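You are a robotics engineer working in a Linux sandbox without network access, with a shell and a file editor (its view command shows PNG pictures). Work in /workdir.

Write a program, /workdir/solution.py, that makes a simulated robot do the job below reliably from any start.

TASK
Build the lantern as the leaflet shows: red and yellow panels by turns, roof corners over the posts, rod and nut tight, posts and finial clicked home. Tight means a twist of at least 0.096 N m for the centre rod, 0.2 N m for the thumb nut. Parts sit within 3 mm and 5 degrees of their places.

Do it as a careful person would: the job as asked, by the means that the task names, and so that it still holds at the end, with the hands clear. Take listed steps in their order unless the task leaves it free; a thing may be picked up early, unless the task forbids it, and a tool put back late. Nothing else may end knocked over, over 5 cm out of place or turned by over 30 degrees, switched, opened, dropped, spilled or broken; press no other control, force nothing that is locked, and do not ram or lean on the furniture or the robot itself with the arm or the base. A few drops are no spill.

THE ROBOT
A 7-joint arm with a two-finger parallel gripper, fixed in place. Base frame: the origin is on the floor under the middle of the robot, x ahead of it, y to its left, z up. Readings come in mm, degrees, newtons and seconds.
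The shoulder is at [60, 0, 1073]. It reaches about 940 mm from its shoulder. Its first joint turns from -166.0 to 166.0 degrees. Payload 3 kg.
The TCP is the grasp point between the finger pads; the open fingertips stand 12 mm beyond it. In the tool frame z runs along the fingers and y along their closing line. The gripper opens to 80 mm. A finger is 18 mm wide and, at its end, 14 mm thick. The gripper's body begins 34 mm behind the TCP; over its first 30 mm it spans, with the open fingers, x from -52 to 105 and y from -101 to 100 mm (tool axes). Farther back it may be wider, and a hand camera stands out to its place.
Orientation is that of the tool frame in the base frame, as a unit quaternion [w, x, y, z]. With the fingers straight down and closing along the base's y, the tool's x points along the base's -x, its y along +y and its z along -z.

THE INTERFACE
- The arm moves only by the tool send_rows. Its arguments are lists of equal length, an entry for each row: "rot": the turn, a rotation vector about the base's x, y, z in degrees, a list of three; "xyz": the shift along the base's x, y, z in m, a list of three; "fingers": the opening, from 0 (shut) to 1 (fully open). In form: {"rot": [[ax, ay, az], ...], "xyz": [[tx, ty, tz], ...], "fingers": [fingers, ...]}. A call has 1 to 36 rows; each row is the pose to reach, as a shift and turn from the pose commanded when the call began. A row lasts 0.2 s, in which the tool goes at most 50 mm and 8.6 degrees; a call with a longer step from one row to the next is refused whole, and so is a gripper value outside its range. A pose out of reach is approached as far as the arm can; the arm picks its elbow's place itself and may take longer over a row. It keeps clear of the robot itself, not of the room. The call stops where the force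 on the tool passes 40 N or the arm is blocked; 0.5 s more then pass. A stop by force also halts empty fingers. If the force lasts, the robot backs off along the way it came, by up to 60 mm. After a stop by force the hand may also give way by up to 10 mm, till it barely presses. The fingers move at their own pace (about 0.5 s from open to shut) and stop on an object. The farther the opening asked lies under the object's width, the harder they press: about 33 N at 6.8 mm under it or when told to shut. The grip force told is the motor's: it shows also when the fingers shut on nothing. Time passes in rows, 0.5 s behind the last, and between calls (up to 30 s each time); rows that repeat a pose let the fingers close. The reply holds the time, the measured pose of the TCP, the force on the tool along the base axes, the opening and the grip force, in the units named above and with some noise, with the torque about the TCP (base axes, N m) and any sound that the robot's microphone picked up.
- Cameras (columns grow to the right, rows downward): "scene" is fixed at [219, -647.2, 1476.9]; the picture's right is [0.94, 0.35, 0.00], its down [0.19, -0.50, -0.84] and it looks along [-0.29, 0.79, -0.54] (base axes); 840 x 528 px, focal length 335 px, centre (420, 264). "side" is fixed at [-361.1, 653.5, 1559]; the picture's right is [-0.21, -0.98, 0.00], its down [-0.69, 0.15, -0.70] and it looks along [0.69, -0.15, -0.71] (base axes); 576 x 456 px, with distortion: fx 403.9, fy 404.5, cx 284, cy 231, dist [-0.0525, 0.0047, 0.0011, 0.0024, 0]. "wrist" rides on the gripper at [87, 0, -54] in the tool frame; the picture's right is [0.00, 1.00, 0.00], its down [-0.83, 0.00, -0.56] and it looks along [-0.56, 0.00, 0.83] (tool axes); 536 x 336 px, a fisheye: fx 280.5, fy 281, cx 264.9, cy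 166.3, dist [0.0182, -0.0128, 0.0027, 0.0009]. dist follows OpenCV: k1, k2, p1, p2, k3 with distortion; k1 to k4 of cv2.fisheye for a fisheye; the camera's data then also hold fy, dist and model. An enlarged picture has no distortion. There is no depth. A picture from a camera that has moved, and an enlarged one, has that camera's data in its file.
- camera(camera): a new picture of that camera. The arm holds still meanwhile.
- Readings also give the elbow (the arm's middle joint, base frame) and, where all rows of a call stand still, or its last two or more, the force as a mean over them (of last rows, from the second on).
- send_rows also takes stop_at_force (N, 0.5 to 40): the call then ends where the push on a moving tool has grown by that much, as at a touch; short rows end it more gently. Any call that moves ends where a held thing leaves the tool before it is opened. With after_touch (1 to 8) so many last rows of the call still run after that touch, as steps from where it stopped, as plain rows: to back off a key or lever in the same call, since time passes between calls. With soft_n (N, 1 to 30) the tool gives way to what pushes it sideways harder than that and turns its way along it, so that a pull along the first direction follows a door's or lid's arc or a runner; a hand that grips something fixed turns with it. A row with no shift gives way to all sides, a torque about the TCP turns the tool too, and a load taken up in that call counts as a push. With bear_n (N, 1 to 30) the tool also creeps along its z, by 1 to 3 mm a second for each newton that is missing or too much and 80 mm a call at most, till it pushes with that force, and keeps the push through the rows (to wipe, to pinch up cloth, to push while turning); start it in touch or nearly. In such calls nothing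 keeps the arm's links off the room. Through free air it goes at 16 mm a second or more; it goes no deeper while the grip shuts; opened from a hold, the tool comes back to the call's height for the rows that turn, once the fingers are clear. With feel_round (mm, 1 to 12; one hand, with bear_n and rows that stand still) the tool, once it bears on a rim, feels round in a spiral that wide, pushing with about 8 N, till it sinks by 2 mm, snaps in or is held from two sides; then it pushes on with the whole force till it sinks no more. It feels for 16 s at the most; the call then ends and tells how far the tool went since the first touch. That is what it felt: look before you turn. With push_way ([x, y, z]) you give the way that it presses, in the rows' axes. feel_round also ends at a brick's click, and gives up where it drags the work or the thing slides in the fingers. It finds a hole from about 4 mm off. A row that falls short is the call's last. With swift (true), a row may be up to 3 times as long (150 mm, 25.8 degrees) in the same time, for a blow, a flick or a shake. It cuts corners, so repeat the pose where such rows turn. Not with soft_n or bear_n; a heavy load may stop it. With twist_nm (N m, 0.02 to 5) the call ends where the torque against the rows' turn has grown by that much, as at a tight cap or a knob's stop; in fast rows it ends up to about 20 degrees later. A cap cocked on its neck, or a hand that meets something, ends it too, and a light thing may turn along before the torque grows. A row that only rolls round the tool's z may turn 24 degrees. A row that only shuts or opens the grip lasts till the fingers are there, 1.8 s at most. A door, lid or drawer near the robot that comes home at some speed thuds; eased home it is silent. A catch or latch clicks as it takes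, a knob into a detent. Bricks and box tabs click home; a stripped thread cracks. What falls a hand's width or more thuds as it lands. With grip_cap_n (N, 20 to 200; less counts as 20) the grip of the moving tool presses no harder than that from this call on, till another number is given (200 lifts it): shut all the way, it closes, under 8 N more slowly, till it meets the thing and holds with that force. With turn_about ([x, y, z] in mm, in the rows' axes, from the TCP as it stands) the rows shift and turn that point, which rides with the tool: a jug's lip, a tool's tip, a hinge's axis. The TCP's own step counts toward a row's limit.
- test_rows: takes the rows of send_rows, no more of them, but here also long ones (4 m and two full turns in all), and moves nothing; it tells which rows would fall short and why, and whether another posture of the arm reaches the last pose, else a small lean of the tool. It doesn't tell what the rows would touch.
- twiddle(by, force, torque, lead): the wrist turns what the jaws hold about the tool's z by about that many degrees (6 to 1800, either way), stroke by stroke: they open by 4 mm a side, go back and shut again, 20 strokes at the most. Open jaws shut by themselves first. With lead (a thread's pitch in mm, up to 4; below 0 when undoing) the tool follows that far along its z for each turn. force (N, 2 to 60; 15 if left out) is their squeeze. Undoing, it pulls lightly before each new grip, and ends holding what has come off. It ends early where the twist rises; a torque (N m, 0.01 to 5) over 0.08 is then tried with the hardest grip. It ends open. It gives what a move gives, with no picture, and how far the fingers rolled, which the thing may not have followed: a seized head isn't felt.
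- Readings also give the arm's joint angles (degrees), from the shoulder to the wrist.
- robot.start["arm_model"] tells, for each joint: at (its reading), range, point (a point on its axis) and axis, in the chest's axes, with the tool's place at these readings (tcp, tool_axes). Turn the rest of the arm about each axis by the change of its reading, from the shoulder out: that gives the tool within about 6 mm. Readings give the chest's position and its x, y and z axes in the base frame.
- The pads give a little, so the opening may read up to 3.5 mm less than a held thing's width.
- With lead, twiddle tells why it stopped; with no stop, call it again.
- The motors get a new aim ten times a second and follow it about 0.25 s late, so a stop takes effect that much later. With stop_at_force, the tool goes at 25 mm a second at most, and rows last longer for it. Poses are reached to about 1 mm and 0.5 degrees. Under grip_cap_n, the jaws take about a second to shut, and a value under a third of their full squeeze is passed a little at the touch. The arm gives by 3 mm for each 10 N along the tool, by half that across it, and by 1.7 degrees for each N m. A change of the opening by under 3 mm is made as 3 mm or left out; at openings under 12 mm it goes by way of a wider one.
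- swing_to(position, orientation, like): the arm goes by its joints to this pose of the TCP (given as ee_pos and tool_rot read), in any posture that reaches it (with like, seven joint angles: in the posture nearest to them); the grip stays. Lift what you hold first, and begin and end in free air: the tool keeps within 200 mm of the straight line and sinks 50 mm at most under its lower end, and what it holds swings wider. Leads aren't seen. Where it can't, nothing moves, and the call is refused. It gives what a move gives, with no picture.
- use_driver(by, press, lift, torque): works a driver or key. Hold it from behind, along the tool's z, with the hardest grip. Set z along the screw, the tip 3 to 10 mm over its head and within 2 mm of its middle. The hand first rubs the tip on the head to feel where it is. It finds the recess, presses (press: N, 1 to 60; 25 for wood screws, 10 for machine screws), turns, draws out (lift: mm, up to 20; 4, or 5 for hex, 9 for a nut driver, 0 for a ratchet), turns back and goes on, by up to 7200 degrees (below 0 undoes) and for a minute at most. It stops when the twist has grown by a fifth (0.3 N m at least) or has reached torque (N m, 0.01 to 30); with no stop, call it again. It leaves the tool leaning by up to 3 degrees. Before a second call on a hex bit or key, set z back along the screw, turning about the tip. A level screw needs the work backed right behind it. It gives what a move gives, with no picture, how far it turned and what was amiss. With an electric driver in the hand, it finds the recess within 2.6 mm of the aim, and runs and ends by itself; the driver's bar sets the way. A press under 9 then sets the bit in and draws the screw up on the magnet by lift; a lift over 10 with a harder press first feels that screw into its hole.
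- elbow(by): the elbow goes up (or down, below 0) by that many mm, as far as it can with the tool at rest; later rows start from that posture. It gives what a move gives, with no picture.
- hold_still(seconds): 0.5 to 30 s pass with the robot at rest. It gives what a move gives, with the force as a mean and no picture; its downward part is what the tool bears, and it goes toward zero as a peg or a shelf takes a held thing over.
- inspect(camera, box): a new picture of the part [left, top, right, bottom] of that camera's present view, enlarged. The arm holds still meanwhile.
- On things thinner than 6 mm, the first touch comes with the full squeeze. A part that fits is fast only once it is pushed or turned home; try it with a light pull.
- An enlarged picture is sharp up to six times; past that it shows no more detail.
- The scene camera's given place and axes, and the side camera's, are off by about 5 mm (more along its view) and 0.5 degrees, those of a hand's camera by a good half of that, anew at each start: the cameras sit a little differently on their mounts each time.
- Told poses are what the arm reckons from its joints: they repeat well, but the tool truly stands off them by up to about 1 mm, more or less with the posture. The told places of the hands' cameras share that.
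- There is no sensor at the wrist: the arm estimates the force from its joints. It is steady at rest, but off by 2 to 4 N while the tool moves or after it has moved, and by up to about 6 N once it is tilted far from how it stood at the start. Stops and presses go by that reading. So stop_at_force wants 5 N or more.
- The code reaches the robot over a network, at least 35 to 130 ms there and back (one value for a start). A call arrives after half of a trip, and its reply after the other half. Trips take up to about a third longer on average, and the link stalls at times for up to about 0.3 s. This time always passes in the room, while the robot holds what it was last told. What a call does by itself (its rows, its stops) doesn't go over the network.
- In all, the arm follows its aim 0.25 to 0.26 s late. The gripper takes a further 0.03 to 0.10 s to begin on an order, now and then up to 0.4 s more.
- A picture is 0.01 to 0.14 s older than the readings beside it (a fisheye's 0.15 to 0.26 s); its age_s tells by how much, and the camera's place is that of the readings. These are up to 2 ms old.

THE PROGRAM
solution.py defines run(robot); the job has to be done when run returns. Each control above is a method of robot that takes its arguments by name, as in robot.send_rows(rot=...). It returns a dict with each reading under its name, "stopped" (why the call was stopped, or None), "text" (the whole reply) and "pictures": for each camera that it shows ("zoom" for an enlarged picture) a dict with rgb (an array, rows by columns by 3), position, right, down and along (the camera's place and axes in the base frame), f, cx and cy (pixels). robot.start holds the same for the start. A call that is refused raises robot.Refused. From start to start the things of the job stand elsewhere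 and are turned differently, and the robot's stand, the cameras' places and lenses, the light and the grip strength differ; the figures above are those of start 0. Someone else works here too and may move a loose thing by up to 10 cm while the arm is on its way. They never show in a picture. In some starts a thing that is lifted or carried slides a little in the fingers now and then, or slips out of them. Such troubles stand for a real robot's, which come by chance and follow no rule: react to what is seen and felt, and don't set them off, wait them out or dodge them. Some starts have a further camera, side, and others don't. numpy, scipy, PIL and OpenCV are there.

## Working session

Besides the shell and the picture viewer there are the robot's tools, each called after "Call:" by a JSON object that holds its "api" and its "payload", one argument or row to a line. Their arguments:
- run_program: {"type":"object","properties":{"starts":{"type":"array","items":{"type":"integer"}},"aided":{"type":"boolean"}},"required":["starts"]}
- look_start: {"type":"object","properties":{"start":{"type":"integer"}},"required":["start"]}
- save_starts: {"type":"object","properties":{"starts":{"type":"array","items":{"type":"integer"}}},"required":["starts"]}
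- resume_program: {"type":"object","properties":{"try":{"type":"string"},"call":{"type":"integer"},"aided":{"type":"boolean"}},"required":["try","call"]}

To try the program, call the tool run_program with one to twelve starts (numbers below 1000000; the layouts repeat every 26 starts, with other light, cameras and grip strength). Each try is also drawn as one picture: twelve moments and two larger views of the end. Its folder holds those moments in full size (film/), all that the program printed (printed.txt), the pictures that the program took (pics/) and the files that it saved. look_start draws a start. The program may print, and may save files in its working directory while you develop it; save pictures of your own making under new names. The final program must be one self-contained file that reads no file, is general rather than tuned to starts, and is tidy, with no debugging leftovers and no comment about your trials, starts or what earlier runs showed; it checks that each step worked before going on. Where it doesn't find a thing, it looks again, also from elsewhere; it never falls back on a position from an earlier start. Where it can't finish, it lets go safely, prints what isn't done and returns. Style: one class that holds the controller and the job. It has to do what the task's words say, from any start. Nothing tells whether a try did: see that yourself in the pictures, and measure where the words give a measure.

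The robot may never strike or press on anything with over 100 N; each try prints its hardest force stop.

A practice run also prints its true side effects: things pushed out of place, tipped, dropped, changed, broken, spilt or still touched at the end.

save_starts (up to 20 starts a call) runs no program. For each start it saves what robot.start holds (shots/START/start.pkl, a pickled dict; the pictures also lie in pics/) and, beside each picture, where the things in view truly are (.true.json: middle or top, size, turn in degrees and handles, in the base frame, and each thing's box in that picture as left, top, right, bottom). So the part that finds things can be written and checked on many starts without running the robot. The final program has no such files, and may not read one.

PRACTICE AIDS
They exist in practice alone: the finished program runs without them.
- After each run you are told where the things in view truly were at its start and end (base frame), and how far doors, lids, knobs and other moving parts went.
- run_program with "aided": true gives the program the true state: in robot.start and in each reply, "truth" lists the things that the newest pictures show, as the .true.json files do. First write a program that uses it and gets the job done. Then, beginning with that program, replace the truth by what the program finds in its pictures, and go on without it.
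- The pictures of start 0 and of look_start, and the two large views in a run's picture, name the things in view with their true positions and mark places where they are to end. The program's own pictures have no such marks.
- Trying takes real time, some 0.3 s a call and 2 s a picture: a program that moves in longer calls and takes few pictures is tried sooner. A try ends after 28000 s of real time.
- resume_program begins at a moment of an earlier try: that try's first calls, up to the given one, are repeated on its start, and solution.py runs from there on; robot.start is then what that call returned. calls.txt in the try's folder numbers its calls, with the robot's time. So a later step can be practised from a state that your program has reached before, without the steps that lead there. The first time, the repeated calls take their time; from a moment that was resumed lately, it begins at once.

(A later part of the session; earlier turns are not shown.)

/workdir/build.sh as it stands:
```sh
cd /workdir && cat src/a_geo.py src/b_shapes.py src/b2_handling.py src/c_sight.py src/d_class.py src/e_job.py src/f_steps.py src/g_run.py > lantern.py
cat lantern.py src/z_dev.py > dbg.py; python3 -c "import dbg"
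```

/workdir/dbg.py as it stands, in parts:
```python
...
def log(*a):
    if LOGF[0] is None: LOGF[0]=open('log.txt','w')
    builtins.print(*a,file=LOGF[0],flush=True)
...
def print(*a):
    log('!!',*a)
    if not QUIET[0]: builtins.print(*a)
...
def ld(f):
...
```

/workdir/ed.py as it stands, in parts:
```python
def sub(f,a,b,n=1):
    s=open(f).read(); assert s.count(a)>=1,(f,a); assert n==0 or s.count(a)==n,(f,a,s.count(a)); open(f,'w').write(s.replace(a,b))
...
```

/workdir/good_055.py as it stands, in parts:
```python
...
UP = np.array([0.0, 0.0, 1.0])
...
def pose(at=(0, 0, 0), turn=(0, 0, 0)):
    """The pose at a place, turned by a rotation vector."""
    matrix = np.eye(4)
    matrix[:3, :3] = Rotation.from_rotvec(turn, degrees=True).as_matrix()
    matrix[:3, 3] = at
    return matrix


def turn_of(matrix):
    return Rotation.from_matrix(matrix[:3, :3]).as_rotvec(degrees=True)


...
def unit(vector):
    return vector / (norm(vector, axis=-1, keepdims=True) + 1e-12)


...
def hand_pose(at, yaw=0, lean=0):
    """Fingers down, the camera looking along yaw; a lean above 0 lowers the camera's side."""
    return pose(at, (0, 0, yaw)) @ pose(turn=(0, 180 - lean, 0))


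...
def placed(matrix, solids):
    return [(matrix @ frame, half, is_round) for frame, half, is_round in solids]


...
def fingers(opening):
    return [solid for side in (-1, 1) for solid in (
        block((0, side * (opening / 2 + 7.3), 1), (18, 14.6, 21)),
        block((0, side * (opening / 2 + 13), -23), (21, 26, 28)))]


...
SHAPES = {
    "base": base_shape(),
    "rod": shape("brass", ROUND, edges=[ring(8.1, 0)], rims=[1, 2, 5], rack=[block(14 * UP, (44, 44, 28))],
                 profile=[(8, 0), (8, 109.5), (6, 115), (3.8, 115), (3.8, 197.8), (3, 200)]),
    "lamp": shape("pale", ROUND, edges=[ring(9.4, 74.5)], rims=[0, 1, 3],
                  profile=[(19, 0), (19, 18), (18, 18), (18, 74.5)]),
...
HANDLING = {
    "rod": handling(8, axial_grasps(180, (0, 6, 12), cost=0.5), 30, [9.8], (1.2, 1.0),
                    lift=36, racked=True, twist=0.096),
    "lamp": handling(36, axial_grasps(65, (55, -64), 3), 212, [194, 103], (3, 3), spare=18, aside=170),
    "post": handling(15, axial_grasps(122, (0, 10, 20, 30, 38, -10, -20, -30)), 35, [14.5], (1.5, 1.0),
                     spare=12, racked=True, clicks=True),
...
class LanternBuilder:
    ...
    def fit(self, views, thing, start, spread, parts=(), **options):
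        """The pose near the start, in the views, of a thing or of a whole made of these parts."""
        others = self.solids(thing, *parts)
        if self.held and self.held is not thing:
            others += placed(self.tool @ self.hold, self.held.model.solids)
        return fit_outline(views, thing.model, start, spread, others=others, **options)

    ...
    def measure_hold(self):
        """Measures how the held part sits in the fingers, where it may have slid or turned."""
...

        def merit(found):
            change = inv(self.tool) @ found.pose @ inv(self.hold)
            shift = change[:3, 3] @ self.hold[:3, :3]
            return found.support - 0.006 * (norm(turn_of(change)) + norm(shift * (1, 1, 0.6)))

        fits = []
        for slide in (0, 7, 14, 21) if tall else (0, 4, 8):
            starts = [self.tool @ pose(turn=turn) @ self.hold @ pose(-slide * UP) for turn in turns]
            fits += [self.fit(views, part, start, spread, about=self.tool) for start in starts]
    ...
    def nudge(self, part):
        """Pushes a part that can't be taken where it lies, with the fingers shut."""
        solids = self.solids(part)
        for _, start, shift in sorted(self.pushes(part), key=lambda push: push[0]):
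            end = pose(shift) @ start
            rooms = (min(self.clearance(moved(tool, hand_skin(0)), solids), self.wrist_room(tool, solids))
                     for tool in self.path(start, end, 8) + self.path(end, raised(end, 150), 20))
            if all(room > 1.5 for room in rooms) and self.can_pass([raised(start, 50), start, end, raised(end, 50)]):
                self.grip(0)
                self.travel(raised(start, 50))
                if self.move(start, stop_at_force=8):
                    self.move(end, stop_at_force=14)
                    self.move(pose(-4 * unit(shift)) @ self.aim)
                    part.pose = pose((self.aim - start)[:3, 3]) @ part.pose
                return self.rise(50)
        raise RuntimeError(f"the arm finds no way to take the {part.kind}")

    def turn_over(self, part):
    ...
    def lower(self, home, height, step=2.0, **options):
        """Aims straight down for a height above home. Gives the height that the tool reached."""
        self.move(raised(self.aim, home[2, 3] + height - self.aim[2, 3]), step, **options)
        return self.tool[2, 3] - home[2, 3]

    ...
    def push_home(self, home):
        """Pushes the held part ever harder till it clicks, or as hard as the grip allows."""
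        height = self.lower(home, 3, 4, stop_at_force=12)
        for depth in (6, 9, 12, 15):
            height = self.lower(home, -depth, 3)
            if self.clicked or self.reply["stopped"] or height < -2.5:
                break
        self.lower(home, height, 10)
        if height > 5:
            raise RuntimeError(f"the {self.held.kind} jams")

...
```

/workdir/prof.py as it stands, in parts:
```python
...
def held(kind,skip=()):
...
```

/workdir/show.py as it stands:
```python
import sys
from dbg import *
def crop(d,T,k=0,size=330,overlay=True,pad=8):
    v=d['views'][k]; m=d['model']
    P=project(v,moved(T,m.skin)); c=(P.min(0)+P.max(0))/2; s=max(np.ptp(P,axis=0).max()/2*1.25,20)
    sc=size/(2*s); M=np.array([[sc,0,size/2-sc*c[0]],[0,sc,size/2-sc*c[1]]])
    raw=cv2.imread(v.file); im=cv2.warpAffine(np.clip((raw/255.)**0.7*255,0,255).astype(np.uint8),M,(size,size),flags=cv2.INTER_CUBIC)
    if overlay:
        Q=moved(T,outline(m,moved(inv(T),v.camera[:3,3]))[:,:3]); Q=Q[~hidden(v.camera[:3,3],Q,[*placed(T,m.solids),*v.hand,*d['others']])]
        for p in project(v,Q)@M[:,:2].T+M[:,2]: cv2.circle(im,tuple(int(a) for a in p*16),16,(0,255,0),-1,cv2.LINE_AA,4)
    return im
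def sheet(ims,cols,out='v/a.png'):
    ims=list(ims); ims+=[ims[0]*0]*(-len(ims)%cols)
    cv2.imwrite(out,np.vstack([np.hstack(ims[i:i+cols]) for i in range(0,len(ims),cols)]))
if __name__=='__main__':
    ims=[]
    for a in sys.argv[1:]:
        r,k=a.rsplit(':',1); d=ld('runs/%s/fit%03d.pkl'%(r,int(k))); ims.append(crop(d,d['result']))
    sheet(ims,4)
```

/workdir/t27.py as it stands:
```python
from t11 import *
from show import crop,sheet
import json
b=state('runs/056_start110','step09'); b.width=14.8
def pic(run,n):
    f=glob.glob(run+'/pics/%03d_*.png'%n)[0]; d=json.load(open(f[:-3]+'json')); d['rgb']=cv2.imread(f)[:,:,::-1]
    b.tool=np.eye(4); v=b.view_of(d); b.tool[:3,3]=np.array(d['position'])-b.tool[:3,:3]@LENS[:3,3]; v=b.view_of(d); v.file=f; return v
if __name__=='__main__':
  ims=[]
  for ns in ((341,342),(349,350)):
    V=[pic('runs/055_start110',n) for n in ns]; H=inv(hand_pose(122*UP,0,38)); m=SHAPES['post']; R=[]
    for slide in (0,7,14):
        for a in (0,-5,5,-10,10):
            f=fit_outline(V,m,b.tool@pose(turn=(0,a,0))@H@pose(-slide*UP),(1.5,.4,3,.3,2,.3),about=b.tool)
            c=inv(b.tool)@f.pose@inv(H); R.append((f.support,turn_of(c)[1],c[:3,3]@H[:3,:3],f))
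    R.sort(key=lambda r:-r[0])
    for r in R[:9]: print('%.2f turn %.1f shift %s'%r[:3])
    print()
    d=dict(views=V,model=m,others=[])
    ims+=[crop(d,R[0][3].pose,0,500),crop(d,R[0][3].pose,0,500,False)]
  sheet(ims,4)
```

```bash
cd /workdir && cat ed.py && python3 - <<'E'
from ed import *
sub(J,'''        def merit(found):
            change = inv(self.tool) @ found.pose @ inv(self.hold)
            shift = change[:3, 3] @ self.hold[:3, :3]
            return found.support - 0.006 * (norm(turn_of(change)) + norm(shift * (1, 1, 0.6)))
''','''        def merit(found):
            """A big slip is unlikely, and most of all one that keeps the foot on its line of sight."""
            change = inv(self.tool) @ found.pose @ inv(self.hold)
            shift = change[:3, 3] @ self.hold[:3, :3]
            foot, sight = (found.pose - held)[:3, 3], unit((held - views[0].camera)[:3, 3])
            unseen = max(abs(foot @ sight) - 4.5 * norm(np.cross(foot, sight)) - 1.5, 0)
            return found.support - 0.006 * (norm(turn_of(change)) + norm(shift * (1, 1, 0.6))) - 0.025 * unseen
''')
sub(F,'''        height = self.lower(home, 3, 4, stop_at_force=12)
        for depth''','''        if self.lower(home, 3, 4, stop_at_force=12) > 7:
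            raise RuntimeError(f"the {self.held.kind} met something")
        for depth''')
sub(J,'''                    part.pose = pose((self.aim - start)[:3, 3]) @ part.pose
''','''                    part.pose = pose((self.aim - start)[:3, 3]) @ part.pose
                else:
                    self.felt += placed(start, fingers(0)[::2])
''')
E
bash build.sh; cat > t28.py <<'E'
from t27 import *
import good_055 as OLD
def run(cls,V,kind,H):
    part=SimpleNamespace(kind=kind,model=SHAPES[kind],pose=None,seat=None); b.held=part; b.way=HANDLING[kind]; b.width=b.way.width; b.hold=H.copy(); it=iter(V); b.look_at=lambda *a:next(it); b.tool=V[0].tool
    cls.measure_hold(b); return b.hold
b.things=[]; b.racks=[]
for dz in (-2,0,2,3):
 for dx in (-2,0,1):
  out=[]
  for cls in (OLD.LanternBuilder,LanternBuilder):
    H0=inv(hand_pose(122*UP,0,38)); H=H0@pose((dx,0,dz))
    for ns in ((341,342),(349,350)):
        b.width=14.8; V=[pic('runs/055_start110',n) for n in ns]; H=run(cls,V,'post',H); out.append((H-H0)[:3,3].round(1)[::2])
  print(dz,dx,*out)
n=0
for r in sorted(glob.glob('runs/056*')):
    for l in open(r+'/log.txt'):
        m=re.match(r' fit(\d+) #\d+ (.*) held',l)
        if m:
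            d=ld(r+'/fit%03d.pkl'%int(m.group(1))); V=d['views']; H=inv(V[0].tool)@d['pose']; b.racks=list(d['others'])
            A,B=(run(c,V,d['kind'],H) for c in (OLD.LanternBuilder,LanternBuilder)); n+=1
            if norm(A-B)>0.01: print(l.strip()[:150],(A-H)[:3,3],(B-H)[:3,3])
print(n)
E
timeout 570 python3 t28.py
```

```text
def sub(f,a,b,n=1):
    s=open(f).read(); assert s.count(a)>=1,(f,a); assert n==0 or s.count(a)==n,(f,a,s.count(a)); open(f,'w').write(s.replace(a,b))
def between(f,a,b,new):
    s=open(f).read(); i=s.index(a); j=s.index(b,i) if b else len(s); open(f,'w').write(s[:i]+new+s[j:])
A='src/a_geo.py'; J='src/e_job.py'; F='src/f_steps.py'; H='src/b2_handling.py'; D='src/d_class.py'; S='src/b_shapes.py'; C='src/c_sight.py'; Z='src/z_dev.py'
```

```bash
cd /workdir && (OMP_NUM_THREADS=1 OPENBLAS_NUM_THREADS=1 nohup python3 -u t28.py > m2.txt 2>&1 &); sleep 120; cat m2.txt; uptime; ps aux --sort=-%cpu | head -4 | cut -c1-200
```

```text
-2 -2 [-2.  -1.2] [-2.9  7.6] [-2.  -1.2] [-2.2 -0.8]
-2 0 [-1.9 -1.7] [-2.8  7.1] [-1.9 -1.7] [-2.  -1.7]
-2 1 [-2.  -1.5] [-2.8  7.3] [-2.  -1.5] [-2.  -1.5]
0 -2 [-2.  -1.6] [-2.8  7.2] [-2.  -1.6] [-2.  -1.5]
0 0 [-2.  -1.5] [-2.  -1.5] [-2.  -1.5] [-2.  -1.5]
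0 1 [-1.9 -1.8] [-2.  -1.8] [-1.9 -1.8] [-2.  -1.8]
2 -2 [-1.9 -1.9] [-2.8  6.9] [-1.9 -1.9] [-2.  -1.8]
 03:36:02 up  6:27,  0 users,  load average: 0.95, 0.70, 0.77
USER       PID %CPU %MEM    VSZ   RSS TTY      STAT START   TIME COMMAND
root         1  0.3  0.3  65324 13048 ?        S<Ll Jan02   1:24 /process_api --firecracker-init --addr 0.0.0.0:2024 --max-ws-buffer-size 32768 --block-local-connections --log-vsock-port 5002 --contro
```

```bash
cd /workdir; for i in $(seq 56); do pgrep -f t28.py >/dev/null || break; sleep 10; done; cat m2.txt
```

```text
-2 -2 [-2.  -1.2] [-2.9  7.6] [-2.  -1.2] [-2.2 -0.8]
-2 0 [-1.9 -1.7] [-2.8  7.1] [-1.9 -1.7] [-2.  -1.7]
-2 1 [-2.  -1.5] [-2.8  7.3] [-2.  -1.5] [-2.  -1.5]
0 -2 [-2.  -1.6] [-2.8  7.2] [-2.  -1.6] [-2.  -1.5]
0 0 [-2.  -1.5] [-2.  -1.5] [-2.  -1.5] [-2.  -1.5]
0 1 [-1.9 -1.8] [-2.  -1.8] [-1.9 -1.8] [-2.  -1.8]
2 -2 [-1.9 -1.9] [-2.8  6.9] [-1.9 -1.9] [-2.  -1.8]
2 0 [-1.9 -1.9] [-2.6  6.3] [-1.9 -1.9] [-2.  -1.8]
2 1 [-2.  -1.5] [-2.  -1.5] [-2.  -1.5] [-2.  -1.5]
3 -2 [-2.  -1.5] [-2.  -1.5] [-2.  -1.5] [-2.  -1.5]
3 0 [-2.  -1.4] [-2.9  7.7] [-2.  -1.4] [-2.1 -1.4]
3 1 [-1.9 -2.3] [-2.  -1.6] [-1.9 -2.3] [-2.  -1.6]
```

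```bash
cd /workdir && tail -2 m2.txt; pkill -f t28.py; bash build.sh && awk 'length>120' lantern.py | wc -l && timeout 200 python3 -u mock.py 3 21 | cut -c1-160; cp lantern.py solution.py; cp -r src src_058; diff good_055.py solution.py
```

```text
3 0 [-2.  -1.4] [-2.9  7.7] [-2.  -1.4] [-2.1 -1.4]
3 1 [-1.9 -2.3] [-2.  -1.6] [-1.9 -2.3] [-2.  -1.6]
0
Trying again, as the roof has turned with the nut.
3 {'stretch': (714, 'yellow panel'), '-stretch': (-342, 'lamp'), '-rad': (-379, 'lamp'), 'yaw': (180, 'nut'), '-yaw': (100, 'rod'), '-room': (-1, 'post', ['fill
Trying again, as the roof has turned with the nut.
21 {'stretch': (714, 'red panel'), '-stretch': (-286, 'rod'), '-rad': (-319, 'rod'), 'yaw': (180, 'nut'), '-yaw': (100, 'rod'), '-room': (0, 'post', ['fill', 'i
1292a1293
>             """A big slip is unlikely, and most of all one that keeps the foot on its line of sight."""
1295c1296,1298
<             return found.support - 0.006 * (norm(turn_of(change)) + norm(shift * (1, 1, 0.6)))
---
>             foot, sight = (found.pose - held)[:3, 3], unit((held - views[0].camera)[:3, 3])
>             unseen = max(abs(foot @ sight) - 4.5 * norm(np.cross(foot, sight)) - 1.5, 0)
>             return found.support - 0.006 * (norm(turn_of(change)) + norm(shift * (1, 1, 0.6))) - 0.025 * unseen
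1389a1393,1394
>                 else:
>                     self.felt += placed(start, fingers(0)[::2])
1516c1521,1522
<         height = self.lower(home, 3, 4, stop_at_force=12)
---
>         if self.lower(home, 3, 4, stop_at_force=12) > 7:
>             raise RuntimeError(f"the {self.held.kind} met something")
```

Call:
{"api": "run_program", "payload": {
  "starts": [113,114,115,116,117,118,119,120,121,122,123,124]
}}

```text
start 113: the program ran to its end; ended at 1540 s after 655 calls; force stops 0; side effects: none; picture: runs/058_start113/film.png
truly, at the start (base frame, mm): lantern base middle [567.0, 461.0, 763.0], turned -133.0 degrees; red panel middle [719.0, 325.0, 814.0], turned -132.0 degrees; yellow panel middle [831.0, 226.0, 814.0], turned -132.0 degrees; red panel middle [756.0, 292.0, 814.0], turned -132.0 degrees; yellow panel middle [868.0, 192.0, 814.0], turned -132.0 degrees; red panel middle [793.0, 259.0, 814.0], turned -132.0 degrees; yellow panel middle [905.0, 159.0, 814.0], turned -132.0 degrees; tube lamp middle [807.0, 118.0, 785.0], turned -124.0 degrees; spoked top frame middle [667.0, 170.0, 760.0], turned -42.0 degrees; lantern roof middle [304.0, 530.0, 772.0], turned -45.0 degrees; centre rod middle [240.0, 686.0, 848.0], turned 45.0 degrees; thumb nut middle [717.0, 28.0, 754.0], turned -177.0 degrees; roof finial middle [166.0, 612.0, 764.0], turned 45.0 degrees; corner post middle [293.0, 753.0, 820.0], turned 45.0 degrees; corner post middle [329.0, 718.0, 820.0], turned 45.0 degrees; corner post middle [364.0, 682.0, 820.0], turned 45.0 degrees
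truly, at the end (base frame, mm): lantern base middle [567.0, 461.0, 763.0], turned -133.0 degrees; red panel middle [582.0, 526.0, 822.0], turned 167.0 degrees; yellow panel middle [632.0, 480.0, 822.0], turned -73.0 degrees; red panel middle [617.0, 415.0, 822.0], turned -133.0 degrees; yellow panel middle [518.0, 507.0, 822.0], turned -133.0 degrees; red panel middle [503.0, 440.0, 822.0], turned -73.0 degrees; yellow panel middle [551.0, 395.0, 822.0], turned 167.0 degrees; tube lamp middle [568.0, 460.0, 811.0], turned -138.0 degrees; spoked top frame middle [567.0, 461.0, 896.0], turned -12.0 degrees; lantern roof middle [568.0, 461.0, 925.0], turned -72.0 degrees; centre rod middle [567.0, 461.0, 875.0], turned 126.0 degrees; thumb nut middle [567.0, 461.0, 955.0], turned -53.0 degrees; roof finial middle [567.0, 461.0, 981.0], turned 3.0 degrees; corner post middle [514.0, 403.0, 828.0], turned 17.0 degrees; corner post middle [491.0, 478.0, 828.0], turned -13.0 degrees; corner post middle [590.0, 386.0, 828.0], turned 17.0 degrees
The lantern is built.

start 114: the program ran to its end; ended at 1529 s after 649 calls; force stops 0; side effects: none; picture: runs/058_start114/film.png
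truly, at the start (base frame, mm): lantern base middle [385.0, 477.0, 763.0], turned -117.0 degrees; red panel middle [533.0, 358.0, 814.0], turned -132.0 degrees; yellow panel middle [644.0, 256.0, 814.0], turned -132.0 degrees; red panel middle [570.0, 324.0, 814.0], turned -132.0 degrees; yellow panel middle [681.0, 223.0, 814.0], turned -132.0 degrees; red panel middle [607.0, 290.0, 814.0], turned -132.0 degrees; yellow panel middle [718.0, 189.0, 814.0], turned -132.0 degrees; tube lamp middle [595.0, 121.0, 785.0], turned 46.0 degrees; spoked top frame middle [480.0, 203.0, 760.0], turned -42.0 degrees; lantern roof middle [127.0, 546.0, 772.0], turned 134.0 degrees; centre rod middle [64.0, 721.0, 848.0], turned 45.0 degrees; thumb nut middle [512.0, 55.0, 754.0], turned -128.0 degrees; roof finial middle [-10.0, 647.0, 764.0], turned 45.0 degrees; corner post middle [117.0, 788.0, 820.0], turned 45.0 degrees; corner post middle [152.0, 753.0, 820.0], turned 45.0 degrees; corner post middle [188.0, 718.0, 820.0], turned 45.0 degrees
truly, at the end (base frame, mm): lantern base middle [386.0, 477.0, 763.0], turned -117.0 degrees; red panel middle [442.0, 514.0, 822.0], turned -58.0 degrees; yellow panel middle [383.0, 545.0, 822.0], turned -178.0 degrees; red panel middle [326.0, 508.0, 822.0], turned -118.0 degrees; yellow panel middle [446.0, 446.0, 822.0], turned -118.0 degrees; red panel middle [388.0, 410.0, 822.0], turned -178.0 degrees; yellow panel middle [329.0, 440.0, 822.0], turned -57.0 degrees; tube lamp middle [386.0, 477.0, 811.0], turned 108.0 degrees; spoked top frame middle [386.0, 477.0, 896.0], turned 3.0 degrees; lantern roof middle [386.0, 478.0, 925.0], turned 125.0 degrees; centre rod middle [386.0, 477.0, 875.0], turned 124.0 degrees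; thumb nut middle [386.0, 477.0, 955.0], turned 12.0 degrees; roof finial middle [386.0, 477.0, 981.0], turned 5.0 degrees; corner post middle [350.0, 408.0, 828.0], turned 16.0 degrees; corner post middle [308.0, 474.0, 828.0], turned 1.0 degrees; corner post middle [428.0, 412.0, 828.0], turned 1.0 degrees
The lantern is built.

start 115: the program ran to its end; ended at 1693 s after 728 calls; force stops 0; side effects: none; picture: runs/058_start115/film.png
truly, at the start (base frame, mm): lantern base middle [549.0, 421.0, 763.0], turned 148.0 degrees; red panel middle [707.0, 313.0, 814.0], turned -133.0 degrees; yellow panel middle [817.0, 212.0, 814.0], turned -133.0 degrees; red panel middle [744.0, 279.0, 814.0], turned -133.0 degrees; yellow panel middle [854.0, 178.0, 814.0], turned -133.0 degrees; red panel middle [781.0, 246.0, 814.0], turned -133.0 degrees; yellow panel middle [891.0, 144.0, 814.0], turned -133.0 degrees; tube lamp middle [795.0, 76.0, 785.0], turned -43.0 degrees; spoked top frame middle [653.0, 159.0, 760.0], turned -43.0 degrees; lantern roof middle [300.0, 532.0, 772.0], turned -45.0 degrees; centre rod middle [236.0, 688.0, 848.0], turned 45.0 degrees; thumb nut middle [759.0, 43.0, 754.0], turned 136.0 degrees; roof finial middle [119.0, 554.0, 756.0], turned -146.0 degrees; corner post middle [288.0, 755.0, 820.0], turned 45.0 degrees; corner post middle [324.0, 720.0, 820.0], turned 45.0 degrees; corner post middle [359.0, 685.0, 820.0], turned 45.0 degrees
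truly, at the end (base frame, mm): lantern base middle [549.0, 421.0, 763.0], turned 148.0 degrees; red panel middle [584.0, 479.0, 822.0], turned -32.0 degrees; yellow panel middle [617.0, 419.0, 822.0], turned -92.0 degrees; red panel middle [581.0, 362.0, 822.0], turned -152.0 degrees; yellow panel middle [516.0, 481.0, 822.0], turned -152.0 degrees; red panel middle [482.0, 423.0, 822.0], turned -92.0 degrees; yellow panel middle [514.0, 363.0, 822.0], turned -32.0 degrees; tube lamp middle [549.0, 422.0, 811.0], turned -13.0 degrees; spoked top frame middle [549.0, 421.0, 896.0], turned 29.0 degrees; lantern roof middle [549.0, 421.0, 925.0], turned -91.0 degrees; centre rod middle [549.0, 421.0, 875.0], turned 122.0 degrees; thumb nut middle [549.0, 421.0, 955.0], turned -106.0 degrees; roof finial middle [549.0, 421.0, 981.0], turned -120.0 degrees; corner post middle [480.0, 384.0, 828.0], turned 13.0 degrees; corner post middle [546.0, 343.0, 828.0], turned 14.0 degrees; corner post middle [482.0, 462.0, 828.0], turned 43.0 degrees
The lantern is built.

start 116: the program ran to its end; ended at 1979 s after 748 calls; force stops 0; side effects: none; picture: runs/058_start116/film.png
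truly, at the start (base frame, mm): lantern base middle [453.0, 454.0, 763.0], turned 47.0 degrees; red panel middle [640.0, 392.0, 814.0], turned -135.0 degrees; yellow panel middle [746.0, 286.0, 814.0], turned -135.0 degrees; red panel middle [675.0, 357.0, 814.0], turned -135.0 degrees; yellow panel middle [781.0, 251.0, 814.0], turned -135.0 degrees; red panel middle [711.0, 322.0, 814.0], turned -135.0 degrees; yellow panel middle [817.0, 215.0, 814.0], turned -135.0 degrees; tube lamp middle [747.0, 177.0, 785.0], turned -5.0 degrees; spoked top frame middle [580.0, 240.0, 760.0], turned -45.0 degrees; lantern roof middle [242.0, 598.0, 772.0], turned -116.0 degrees; centre rod middle [186.0, 778.0, 848.0], turned 45.0 degrees; thumb nut middle [677.0, 153.0, 754.0], turned 57.0 degrees; roof finial middle [112.0, 704.0, 764.0], turned 45.0 degrees; corner post middle [238.0, 846.0, 820.0], turned 45.0 degrees; corner post middle [274.0, 811.0, 820.0], turned 45.0 degrees; corner post middle [309.0, 775.0, 820.0], turned 45.0 degrees
truly, at the end (base frame, mm): lantern base middle [453.0, 453.0, 763.0], turned 47.0 degrees; red panel middle [469.0, 519.0, 822.0], turned 167.0 degrees; yellow panel middle [518.0, 472.0, 822.0], turned -73.0 degrees; red panel middle [502.0, 406.0, 822.0], turned -133.0 degrees; yellow panel middle [404.0, 499.0, 822.0], turned -133.0 degrees; red panel middle [388.0, 434.0, 822.0], turned -73.0 degrees; yellow panel middle [437.0, 387.0, 822.0], turned 166.0 degrees; tube lamp middle [454.0, 453.0, 811.0], turned 11.0 degrees; spoked top frame middle [453.0, 453.0, 896.0], turned -73.0 degrees; lantern roof middle [454.0, 454.0, 925.0], turned -136.0 degrees; centre rod middle [453.0, 453.0, 875.0], turned 107.0 degrees;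 thumb nut middle [453.0, 453.0, 955.0], turned 165.0 degrees; roof finial middle [453.0, 453.0, 981.0], turned 14.0 degrees; corner post middle [399.0, 396.0, 828.0], turned 49.0 degrees; corner post middle [475.0, 378.0, 828.0], turned 17.0 degrees; corner post middle [377.0, 471.0, 828.0], turned 2.0 degrees
Trying again, as the roof has turned with the nut.
The lantern is built.

start 117: the program ran to its end; ended at 3650 s after 1461 calls; force stops 0; side effects: none; picture: runs/058_start117/film.png
truly, at the start (base frame, mm): lantern base middle [355.0, 526.0, 763.0], turned -45.0 degrees; red panel middle [543.0, 438.0, 814.0], turned -141.0 degrees; yellow panel middle [637.0, 321.0, 814.0], turned -141.0 degrees; red panel middle [574.0, 399.0, 814.0], turned -141.0 degrees; yellow panel middle [668.0, 282.0, 814.0], turned -141.0 degrees; red panel middle [606.0, 360.0, 814.0], turned -141.0 degrees; yellow panel middle [700.0, 243.0, 814.0], turned -141.0 degrees; tube lamp middle [611.0, 215.0, 785.0], turned 45.0 degrees; spoked top frame middle [467.0, 293.0, 760.0], turned -51.0 degrees; lantern roof middle [127.0, 636.0, 772.0], turned -45.0 degrees; centre rod middle [64.0, 792.0, 848.0], turned 45.0 degrees; thumb nut middle [509.0, 161.0, 754.0], turned -60.0 degrees; roof finial middle [-11.0, 718.0, 764.0], turned 45.0 degrees; corner post middle [117.0, 859.0, 820.0], turned 45.0 degrees; corner post middle [152.0, 824.0, 820.0], turned 45.0 degrees; corner post middle [187.0, 788.0, 820.0], turned 45.0 degrees
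truly, at the end (base frame, mm): lantern base middle [356.0, 528.0, 763.0], turned -45.0 degrees; red panel middle [293.0, 545.0, 822.0], turned 75.0 degrees; yellow panel middle [339.0, 591.0, 822.0], turned -165.0 degrees; red panel middle [402.0, 574.0, 822.0], turned -45.0 degrees; yellow panel middle [419.0, 510.0, 822.0], turned 75.0 degrees; red panel middle [373.0, 460.0, 822.0], turned -165.0 degrees; yellow panel middle [308.0, 480.0, 822.0], turned -46.0 degrees; tube lamp middle [355.0, 528.0, 811.0], turned 60.0 degrees; spoked top frame middle [356.0, 528.0, 896.0], turned -45.0 degrees; lantern roof middle [356.0, 529.0, 925.0], turned -104.0 degrees; centre rod middle [356.0, 528.0, 875.0], turned 119.0 degrees; thumb nut middle [356.0, 528.0, 955.0], turned 64.0 degrees; roof finial middle [356.0, 528.0, 981.0], turned 0.0 degrees; corner post middle [335.0, 453.0, 828.0], turned 30.0 degrees; corner post middle [280.0, 508.0, 828.0], turned 12.0 degrees; corner post middle [411.0, 473.0, 828.0], turned 11.0 degrees
Trying again, as the red panel slipped out of the fingers.
Trying again, as the red panel does not stay upright.
Trying again, as the yellow panel does not come to rest on its seat.
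Trying again, as the yellow panel does not come to rest on its seat.
Trying again, as the yellow panel does not come to rest on its seat.
Trying again, as the yellow panel is not where it was.
Trying again, as the nut does not go in.
The lantern is built.

start 118: the program ran to its end; ended at 1504 s after 640 calls; force stops 0; side effects: none; picture: runs/058_start118/film.png
truly, at the start (base frame, mm): lantern base middle [473.0, 372.0, 763.0], turned -139.0 degrees; red panel middle [591.0, 271.0, 814.0], turned -134.0 degrees; yellow panel middle [699.0, 167.0, 814.0], turned -134.0 degrees; red panel middle [627.0, 237.0, 814.0], turned -134.0 degrees; yellow panel middle [735.0, 133.0, 814.0], turned -134.0 degrees; red panel middle [663.0, 202.0, 814.0], turned -134.0 degrees; yellow panel middle [771.0, 98.0, 814.0], turned -134.0 degrees; tube lamp middle [673.0, 33.0, 785.0], turned -44.0 degrees; spoked top frame middle [534.0, 118.0, 760.0], turned -44.0 degrees; lantern roof middle [198.0, 495.0, 772.0], turned -45.0 degrees; centre rod middle [134.0, 651.0, 848.0], turned 45.0 degrees; thumb nut middle [632.0, -32.0, 754.0], turned -132.0 degrees; roof finial middle [31.0, 543.0, 759.0], turned -70.0 degrees; corner post middle [187.0, 718.0, 820.0], turned 45.0 degrees; corner post middle [223.0, 682.0, 820.0], turned 45.0 degrees; corner post middle [258.0, 647.0, 820.0], turned 45.0 degrees
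truly, at the end (base frame, mm): lantern base middle [473.0, 372.0, 763.0], turned -139.0 degrees; red panel middle [539.0, 384.0, 822.0], turned -79.0 degrees; yellow panel middle [495.0, 436.0, 822.0], turned 161.0 degrees; red panel middle [429.0, 423.0, 822.0], turned -139.0 degrees; yellow panel middle [517.0, 321.0, 822.0], turned -139.0 degrees; red panel middle [451.0, 308.0, 822.0], turned 161.0 degrees; yellow panel middle [407.0, 358.0, 822.0], turned -79.0 degrees; tube lamp middle [472.0, 372.0, 811.0], turned -17.0 degrees; spoked top frame middle [473.0, 372.0, 896.0], turned -18.0 degrees; lantern roof middle [472.0, 372.0, 925.0], turned -78.0 degrees; centre rod middle [473.0, 372.0, 875.0], turned 101.0 degrees; thumb nut middle [473.0, 372.0, 955.0], turned -36.0 degrees; roof finial middle [473.0, 372.0, 981.0], turned -145.0 degrees; corner post middle [414.0, 321.0, 828.0], turned -6.0 degrees; corner post middle [488.0, 295.0, 828.0], turned 11.0 degrees; corner post middle [399.0, 397.0, 828.0], turned -4.0 degrees
The lantern is built.

start 119: the program ran to its end; ended at 1626 s after 683 calls; force stops 0; side effects: none; picture: runs/058_start119/film.png
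truly, at the start (base frame, mm): lantern base middle [426.0, 506.0, 763.0], turned -104.0 degrees; red panel middle [565.0, 384.0, 814.0], turned -124.0 degrees; yellow panel middle [690.0, 300.0, 814.0], turned -124.0 degrees; red panel middle [607.0, 356.0, 814.0], turned -124.0 degrees; yellow panel middle [731.0, 272.0, 814.0], turned -124.0 degrees; red panel middle [648.0, 328.0, 814.0], turned -124.0 degrees; yellow panel middle [773.0, 244.0, 814.0], turned -124.0 degrees; tube lamp middle [674.0, 197.0, 785.0], turned 36.0 degrees; spoked top frame middle [535.0, 223.0, 760.0], turned -34.0 degrees; lantern roof middle [163.0, 601.0, 772.0], turned -45.0 degrees; centre rod middle [99.0, 757.0, 848.0], turned 45.0 degrees; thumb nut middle [638.0, 144.0, 754.0], turned -69.0 degrees; roof finial middle [25.0, 682.0, 764.0], turned 45.0 degrees; corner post middle [152.0, 824.0, 820.0], turned 45.0 degrees; corner post middle [188.0, 788.0, 820.0], turned 45.0 degrees; corner post middle [223.0, 753.0, 820.0], turned 45.0 degrees
truly, at the end (base frame, mm): lantern base middle [426.0, 506.0, 763.0], turned -104.0 degrees; red panel middle [474.0, 554.0, 822.0], turned -44.0 degrees; yellow panel middle [408.0, 571.0, 822.0], turned -164.0 degrees; red panel middle [360.0, 522.0, 822.0], turned -104.0 degrees; yellow panel middle [492.0, 490.0, 822.0], turned -104.0 degrees; red panel middle [444.0, 441.0, 822.0], turned -165.0 degrees; yellow panel middle [380.0, 458.0, 822.0], turned -44.0 degrees; tube lamp middle [426.0, 506.0, 811.0], turned 65.0 degrees; spoked top frame middle [426.0, 506.0, 896.0], turned -104.0 degrees; lantern roof middle [426.0, 507.0, 925.0], turned -44.0 degrees; centre rod middle [426.0, 506.0, 875.0], turned 123.0 degrees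; thumb nut middle [426.0, 506.0, 955.0], turned 38.0 degrees; roof finial middle [426.0, 506.0, 981.0], turned 1.0 degrees; corner post middle [407.0, 431.0, 828.0], turned 13.0 degrees; corner post middle [351.0, 485.0, 828.0], turned 12.0 degrees; corner post middle [482.0, 452.0, 828.0], turned 28.0 degrees
Trying again, as the frame slipped out of the fingers.
Trying again, as the nut slipped out of the fingers.
The lantern is built.

start 120: the program ran to its end; ended at 1757 s after 719 calls; force stops 0; side effects: none; picture: runs/058_start120/film.png
truly, at the start (base frame, mm): lantern base middle [517.0, 425.0, 763.0], turned -39.0 degrees; red panel middle [675.0, 357.0, 814.0], turned -135.0 degrees; yellow panel middle [781.0, 251.0, 814.0], turned -135.0 degrees; red panel middle [711.0, 322.0, 814.0], turned -135.0 degrees; yellow panel middle [817.0, 216.0, 814.0], turned -135.0 degrees; red panel middle [746.0, 286.0, 814.0], turned -135.0 degrees; yellow panel middle [852.0, 180.0, 814.0], turned -135.0 degrees; tube lamp middle [788.0, 146.0, 785.0], turned -148.0 degrees; spoked top frame middle [615.0, 205.0, 760.0], turned -45.0 degrees; lantern roof middle [294.0, 563.0, 772.0], turned -48.0 degrees; centre rod middle [209.0, 727.0, 848.0], turned 46.0 degrees; thumb nut middle [719.0, 76.0, 754.0], turned -65.0 degrees; roof finial middle [102.0, 617.0, 759.0], turned 63.0 degrees; corner post middle [261.0, 795.0, 820.0], turned 46.0 degrees; corner post middle [297.0, 760.0, 820.0], turned 46.0 degrees; corner post middle [333.0, 725.0, 820.0], turned 46.0 degrees
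truly, at the end (base frame, mm): lantern base middle [517.0, 425.0, 763.0], turned -39.0 degrees; red panel middle [559.0, 478.0, 822.0], turned -38.0 degrees; yellow panel middle [583.0, 414.0, 822.0], turned -99.0 degrees; red panel middle [541.0, 362.0, 822.0], turned -159.0 degrees; yellow panel middle [492.0, 488.0, 822.0], turned -158.0 degrees; red panel middle [450.0, 436.0, 822.0], turned -99.0 degrees; yellow panel middle [475.0, 373.0, 822.0], turned -39.0 degrees; tube lamp middle [516.0, 425.0, 811.0], turned -157.0 degrees; spoked top frame middle [517.0, 425.0, 896.0], turned 20.0 degrees; lantern roof middle [517.0, 425.0, 925.0], turned -102.0 degrees; centre rod middle [517.0, 425.0, 875.0], turned 113.0 degrees; thumb nut middle [517.0, 425.0, 955.0], turned 52.0 degrees; roof finial middle [517.0, 425.0, 981.0], turned -110.0 degrees; corner post middle [444.0, 397.0, 828.0], turned 36.0 degrees; corner post middle [505.0, 348.0, 828.0], turned 7.0 degrees; corner post middle [456.0, 474.0, 828.0], turned 37.0 degrees
Trying again, as the nut slipped out of the fingers.
Trying again, as the finial slipped out of the fingers.
The lantern is built.

start 121: the program ran to its end; ended at 2056 s after 761 calls; force stops 0; side effects: none; picture: runs/058_start121/film.png
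truly, at the start (base frame, mm): lantern base middle [413.0, 491.0, 763.0], turned 29.0 degrees; red panel middle [569.0, 392.0, 814.0], turned -135.0 degrees; yellow panel middle [675.0, 286.0, 814.0], turned -135.0 degrees; red panel middle [605.0, 357.0, 814.0], turned -135.0 degrees; yellow panel middle [711.0, 251.0, 814.0], turned -135.0 degrees; red panel middle [640.0, 322.0, 814.0], turned -135.0 degrees; yellow panel middle [746.0, 216.0, 814.0], turned -135.0 degrees; tube lamp middle [663.0, 192.0, 785.0], turned 132.0 degrees; spoked top frame middle [509.0, 240.0, 760.0], turned -45.0 degrees; lantern roof middle [165.0, 604.0, 772.0], turned -46.0 degrees; centre rod middle [106.0, 761.0, 848.0], turned 44.0 degrees; thumb nut middle [583.0, 88.0, 754.0], turned 45.0 degrees; roof finial middle [15.0, 676.0, 759.0], turned 155.0 degrees; corner post middle [160.0, 827.0, 820.0], turned 44.0 degrees; corner post middle [195.0, 791.0, 820.0], turned 44.0 degrees; corner post middle [229.0, 755.0, 820.0], turned 44.0 degrees
truly, at the end (base frame, mm): lantern base middle [412.0, 474.0, 763.0], turned 7.0 degrees; red panel middle [466.0, 514.0, 822.0], turned -53.0 degrees; yellow panel middle [475.0, 448.0, 822.0], turned -113.0 degrees; red panel middle [421.0, 406.0, 822.0], turned -173.0 degrees; yellow panel middle [404.0, 541.0, 822.0], turned -173.0 degrees; red panel middle [347.0, 501.0, 822.0], turned -113.0 degrees; yellow panel middle [359.0, 432.0, 822.0], turned -53.0 degrees; tube lamp middle [413.0, 474.0, 811.0], turned 155.0 degrees; spoked top frame middle [412.0, 474.0, 896.0], turned -52.0 degrees; lantern roof middle [412.0, 474.0, 925.0], turned -113.0 degrees; centre rod middle [412.0, 474.0, 875.0], turned 95.0 degrees;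 thumb nut middle [412.0, 474.0, 955.0], turned 168.0 degrees; roof finial middle [412.0, 474.0, 981.0], turned 106.0 degrees; corner post middle [335.0, 464.0, 828.0], turned -25.0 degrees; corner post middle [382.0, 402.0, 828.0], turned -10.0 degrees; corner post middle [365.0, 536.0, 828.0], turned 19.0 degrees
Trying again, as the lamp does not come to rest on its seat.
Trying again, as the nut finds no thread.
The lantern is built.

start 122: the program ran to its end; ended at 1633 s after 715 calls; force stops 0; side effects: none; picture: runs/058_start122/film.png
truly, at the start (base frame, mm): lantern base middle [483.0, 450.0, 763.0], turned 133.0 degrees; red panel middle [587.0, 274.0, 814.0], turned -134.0 degrees; yellow panel middle [694.0, 169.0, 814.0], turned -134.0 degrees; red panel middle [623.0, 239.0, 814.0], turned -134.0 degrees; yellow panel middle [730.0, 134.0, 814.0], turned -134.0 degrees; red panel middle [658.0, 204.0, 814.0], turned -134.0 degrees; yellow panel middle [766.0, 99.0, 814.0], turned -134.0 degrees; tube lamp middle [688.0, 69.0, 785.0], turned 163.0 degrees; spoked top frame middle [528.0, 122.0, 760.0], turned -44.0 degrees; lantern roof middle [200.0, 482.0, 772.0], turned 36.0 degrees; centre rod middle [134.0, 651.0, 848.0], turned 45.0 degrees; thumb nut middle [577.0, -12.0, 754.0], turned -44.0 degrees; roof finial middle [60.0, 576.0, 764.0], turned 45.0 degrees; corner post middle [188.0, 718.0, 820.0], turned 45.0 degrees; corner post middle [223.0, 682.0, 820.0], turned 45.0 degrees; corner post middle [258.0, 647.0, 820.0], turned 45.0 degrees
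truly, at the end (base frame, mm): lantern base middle [483.0, 450.0, 763.0], turned 133.0 degrees; red panel middle [533.0, 495.0, 822.0], turned -47.0 degrees; yellow panel middle [467.0, 515.0, 822.0], turned -167.0 degrees; red panel middle [420.0, 468.0, 822.0], turned -107.0 degrees; yellow panel middle [547.0, 429.0, 822.0], turned -107.0 degrees; red panel middle [498.0, 381.0, 822.0], turned -167.0 degrees; yellow panel middle [433.0, 404.0, 822.0], turned -48.0 degrees; tube lamp middle [482.0, 449.0, 811.0], turned 177.0 degrees; spoked top frame middle [483.0, 450.0, 896.0], turned 13.0 degrees; lantern roof middle [482.0, 450.0, 925.0], turned 13.0 degrees; centre rod middle [483.0, 450.0, 875.0], turned 119.0 degrees; thumb nut middle [483.0, 450.0, 955.0], turned 95.0 degrees; roof finial middle [483.0, 450.0, 981.0], turned 12.0 degrees; corner post middle [460.0, 375.0, 828.0], turned -4.0 degrees; corner post middle [407.0, 432.0, 828.0], turned 13.0 degrees; corner post middle [536.0, 392.0, 828.0], turned 43.0 degrees
Trying again, as the roof slipped out of the fingers.
Trying again, as the roof does not come to rest on its seat.
The lantern is built.

start 123: the program ran to its end; ended at 1670 s after 787 calls; force stops 0; side effects: none; picture: runs/058_start123/film.png
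truly, at the start (base frame, mm): lantern base middle [540.0, 401.0, 763.0], turned 43.0 degrees; red panel middle [711.0, 322.0, 814.0], turned -135.0 degrees; yellow panel middle [817.0, 215.0, 814.0], turned -135.0 degrees; red panel middle [746.0, 286.0, 814.0], turned -135.0 degrees; yellow panel middle [852.0, 180.0, 814.0], turned -135.0 degrees; red panel middle [781.0, 251.0, 814.0], turned -135.0 degrees; yellow panel middle [887.0, 145.0, 814.0], turned -135.0 degrees; tube lamp middle [805.0, 139.0, 785.0], turned 53.0 degrees; spoked top frame middle [651.0, 170.0, 760.0], turned -45.0 degrees; lantern roof middle [332.0, 510.0, 772.0], turned -51.0 degrees; centre rod middle [244.0, 690.0, 848.0], turned 45.0 degrees; thumb nut middle [696.0, -9.0, 754.0], turned 118.0 degrees; roof finial middle [135.0, 551.0, 756.0], turned -97.0 degrees; corner post middle [296.0, 757.0, 820.0], turned 45.0 degrees; corner post middle [332.0, 722.0, 820.0], turned 45.0 degrees; corner post middle [368.0, 687.0, 820.0], turned 45.0 degrees
truly, at the end (base frame, mm): lantern base middle [540.0, 401.0, 763.0], turned 43.0 degrees; red panel middle [606.0, 416.0, 822.0], turned -78.0 degrees; yellow panel middle [561.0, 465.0, 822.0], turned 162.0 degrees; red panel middle [494.0, 450.0, 822.0], turned -137.0 degrees; yellow panel middle [586.0, 351.0, 822.0], turned -137.0 degrees; red panel middle [520.0, 336.0, 822.0], turned 163.0 degrees; yellow panel middle [475.0, 385.0, 822.0], turned -77.0 degrees; tube lamp middle [541.0, 400.0, 811.0], turned 66.0 degrees; spoked top frame middle [540.0, 401.0, 896.0], turned -18.0 degrees; lantern roof middle [540.0, 401.0, 925.0], turned -77.0 degrees; centre rod middle [540.0, 401.0, 875.0], turned 117.0 degrees; thumb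 nut middle [540.0, 401.0, 955.0], turned -110.0 degrees; roof finial middle [540.0, 401.0, 981.0], turned -125.0 degrees; corner post middle [483.0, 348.0, 828.0], turned 12.0 degrees; corner post middle [466.0, 424.0, 828.0], turned -3.0 degrees; corner post middle [557.0, 325.0, 828.0], turned 12.0 degrees
Trying again, as the lamp does not come to rest on its seat.
Trying again, as the nut does not get down to its thread.
The lantern is built.

start 124: the program ran to its end; ended at 1743 s after 793 calls; force stops 0; side effects: none; picture: runs/058_start124/film.png
truly, at the start (base frame, mm): lantern base middle [730.0, -39.0, 763.0], turned -3.0 degrees; red panel middle [772.0, -224.0, 814.0], turned -179.0 degrees; yellow panel middle [774.0, -374.0, 814.0], turned -179.0 degrees; red panel middle [773.0, -274.0, 814.0], turned -179.0 degrees; yellow panel middle [775.0, -424.0, 814.0], turned -179.0 degrees; red panel middle [774.0, -324.0, 814.0], turned -179.0 degrees; yellow panel middle [776.0, -474.0, 814.0], turned -179.0 degrees; tube lamp middle [699.0, -428.0, 785.0], turned 0.0 degrees; spoked top frame middle [623.0, -291.0, 760.0], turned -89.0 degrees; lantern roof middle [647.0, 198.0, 772.0], turned -87.0 degrees; centre rod middle [703.0, 357.0, 848.0], turned 3.0 degrees; thumb nut middle [576.0, -426.0, 754.0], turned 145.0 degrees; roof finial middle [576.0, 332.0, 759.0], turned 95.0 degrees; corner post middle [787.0, 371.0, 820.0], turned 3.0 degrees; corner post middle [790.0, 322.0, 820.0], turned 3.0 degrees; corner post middle [793.0, 272.0, 820.0], turned 3.0 degrees
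truly, at the end (base frame, mm): lantern base middle [730.0, -39.0, 763.0], turned -4.0 degrees; red panel middle [791.0, -9.0, 822.0], turned 116.0 degrees; yellow panel middle [787.0, -77.0, 822.0], turned -124.0 degrees; red panel middle [726.0, -107.0, 822.0], turned 176.0 degrees; yellow panel middle [735.0, 28.0, 822.0], turned 176.0 degrees; red panel middle [674.0, -2.0, 822.0], turned -124.0 degrees; yellow panel middle [670.0, -69.0, 822.0], turned 116.0 degrees; tube lamp middle [732.0, -40.0, 811.0], turned -15.0 degrees; spoked top frame middle [731.0, -39.0, 896.0], turned -64.0 degrees; lantern roof middle [731.0, -39.0, 925.0], turned -123.0 degrees; centre rod middle [731.0, -39.0, 875.0], turned 80.0 degrees; thumb nut middle [731.0, -39.0, 955.0], turned -114.0 degrees; roof finial middle [731.0, -39.0, 981.0], turned 96.0 degrees; corner post middle [653.0, -34.0, 828.0], turned -34.0 degrees; corner post middle [687.0, -104.0, 828.0], turned -34.0 degrees; corner post middle [696.0, 31.0, 828.0], turned -49.0 degrees
Trying again, as the nut does not go in.
The lantern is built.
```

```bash
cd /workdir && cp solution.py good_058.py; python3 - <<'E'
import numpy as np
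D={113:((567,461,-133),[(582,526),(632,480),(617,415),(518,507),(503,440),(551,395)],-72),
114:((386,477,-117),[(442,514),(383,545),(326,508),(446,446),(388,410),(329,440)],125),
115:((549,421,148),[(584,479),(617,419),(581,362),(516,481),(482,423),(514,363)],-91),
116:((453,453,47),[(469,519),(518,472),(502,406),(404,499),(388,434),(437,387)],-136),
117:((356,528,-45),[(293,545),(339,591),(402,574),(419,510),(373,460),(308,480)],-104),
118:((473,372,-139),[(539,384),(495,436),(429,423),(517,321),(451,308),(407,358)],-78),
119:((426,506,-104),[(474,554),(408,571),(360,522),(492,490),(444,441),(380,458)],-44),
120:((517,425,-39),[(559,478),(583,414),(541,362),(492,488),(450,436),(475,373)],-102),
121:((412,474,7),[(466,514),(475,448),(421,406),(404,541),(347,501),(359,432)],-113),
122:((483,450,133),[(533,495),(467,515),(420,468),(547,429),(498,381),(433,404)],13),
123:((540,401,43),[(606,416),(561,465),(494,450),(586,351),(520,336),(475,385)],-77),
124:((730.5,-39,-4),[(791,-9),(787,-77),(726,-107),(735,28),(674,-2),(670,-69)],-123)}
for k,((x,y,a),P,r) in D.items():
    A=np.radians(a+30+60*np.arange(6)); S=np.c_[x+67.55*np.cos(A),y+67.55*np.sin(A)]
    print(k,'panels',[round(float(np.linalg.norm(S-p,axis=1).min()),1) for p in P],'roof',(r-a+30)%60-30)
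E
ls runs/058_start121/film; grep -n twiddle runs/058_start121/calls.txt | cut -d: -f2 | paste -sd' '; ls runs/058_start121/pics/*.png | xargs -n1 basename | sed 's/_zoom.png//;s/_wrist.png/w/' | paste -sd' '
```

```text
113 panels [0.8, 0.9, 0.6, 0.4, 1.4, 0.8] roof 1
114 panels [0.7, 0.8, 0.4, 0.4, 1.6, 0.4] roof 2
115 panels [1.1, 0.6, 0.7, 1.3, 0.6, 1.1] roof 1
116 panels [0.8, 0.9, 1.0, 0.4, 0.9, 0.8] roof -3
117 panels [2.3, 2.3, 2.5, 2.3, 2.8, 0.3] roof 1
118 panels [0.9, 0.1, 0.3, 0.3, 0.1, 1.2] roof 1
119 panels [1.2, 0.6, 0.6, 0.6, 0.6, 1.1] roof 0
120 panels [0.7, 0.8, 0.2, 0.8, 0.5, 0.7] roof -3
121 panels [0.7, 0.9, 1.2, 0.2, 2.9, 1.6] roof 0
122 panels [1.2, 1.1, 2.4, 1.4, 3.2, 0.6] roof 0
123 panels [0.3, 1.4, 0.4, 0.6, 0.5, 1.1] roof 0
124 panels [0.4, 0.5, 0.7, 0.4, 0.9, 0.4] roof 1
00_0s.png
01_84s.png
02_109s.png
03_212s.png
04_338s.png
05_473s.png
06_589s.png
07_815s.png
08_1014s.png
09_1385s.png
10_1735s.png
11_2056s.png
56 211.9 s twiddle 59 280.4 s twiddle 63 302.1 s twiddle 66 318.8 s twiddle 69 338.3 s twiddle 72 355.7 s twiddle 75 371.6 s twiddle 698 1592.5 s twiddle 702 1667.0 s twiddle 705 1735.3 s twiddle 709 1811.3 s twiddle 713 1883.4 s twiddle 717 1950.5 s twiddle 720 1976.5 s twiddle 723 1994.7 s twiddle
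000_scene.png 000_side.png 000w 002w 004w 007 009 012 014 017 019 023w 026w 028w 032 040 042 043 049 050 051 099 102 104 106 109 116 117 135 136 157 160 166 167 168 174 175 176 191 194 201 202 203 208 209 210 222 225 231 232 233 239 240 241 257 260 266 267 268 274 275 276 288 292 298 299 300 305 306 307 321 325 332 333 334 340 341 342 352 355 362 363 364 369 382 387 393 394 395 400 411 415 421 422 423 428 441 446 453 454 455 460 471 475 482 483 484 489 502 507 514 515 516 521 534 538 540 542 545w 551 552w 573w 575 577 579 582 588 589w 611 612 615 617 619 622 628 629 633 634 651 652w 654 655 658 659 722 723 731 732 740 741 777 779 780 782 784 787 793 794 797 798 811
```

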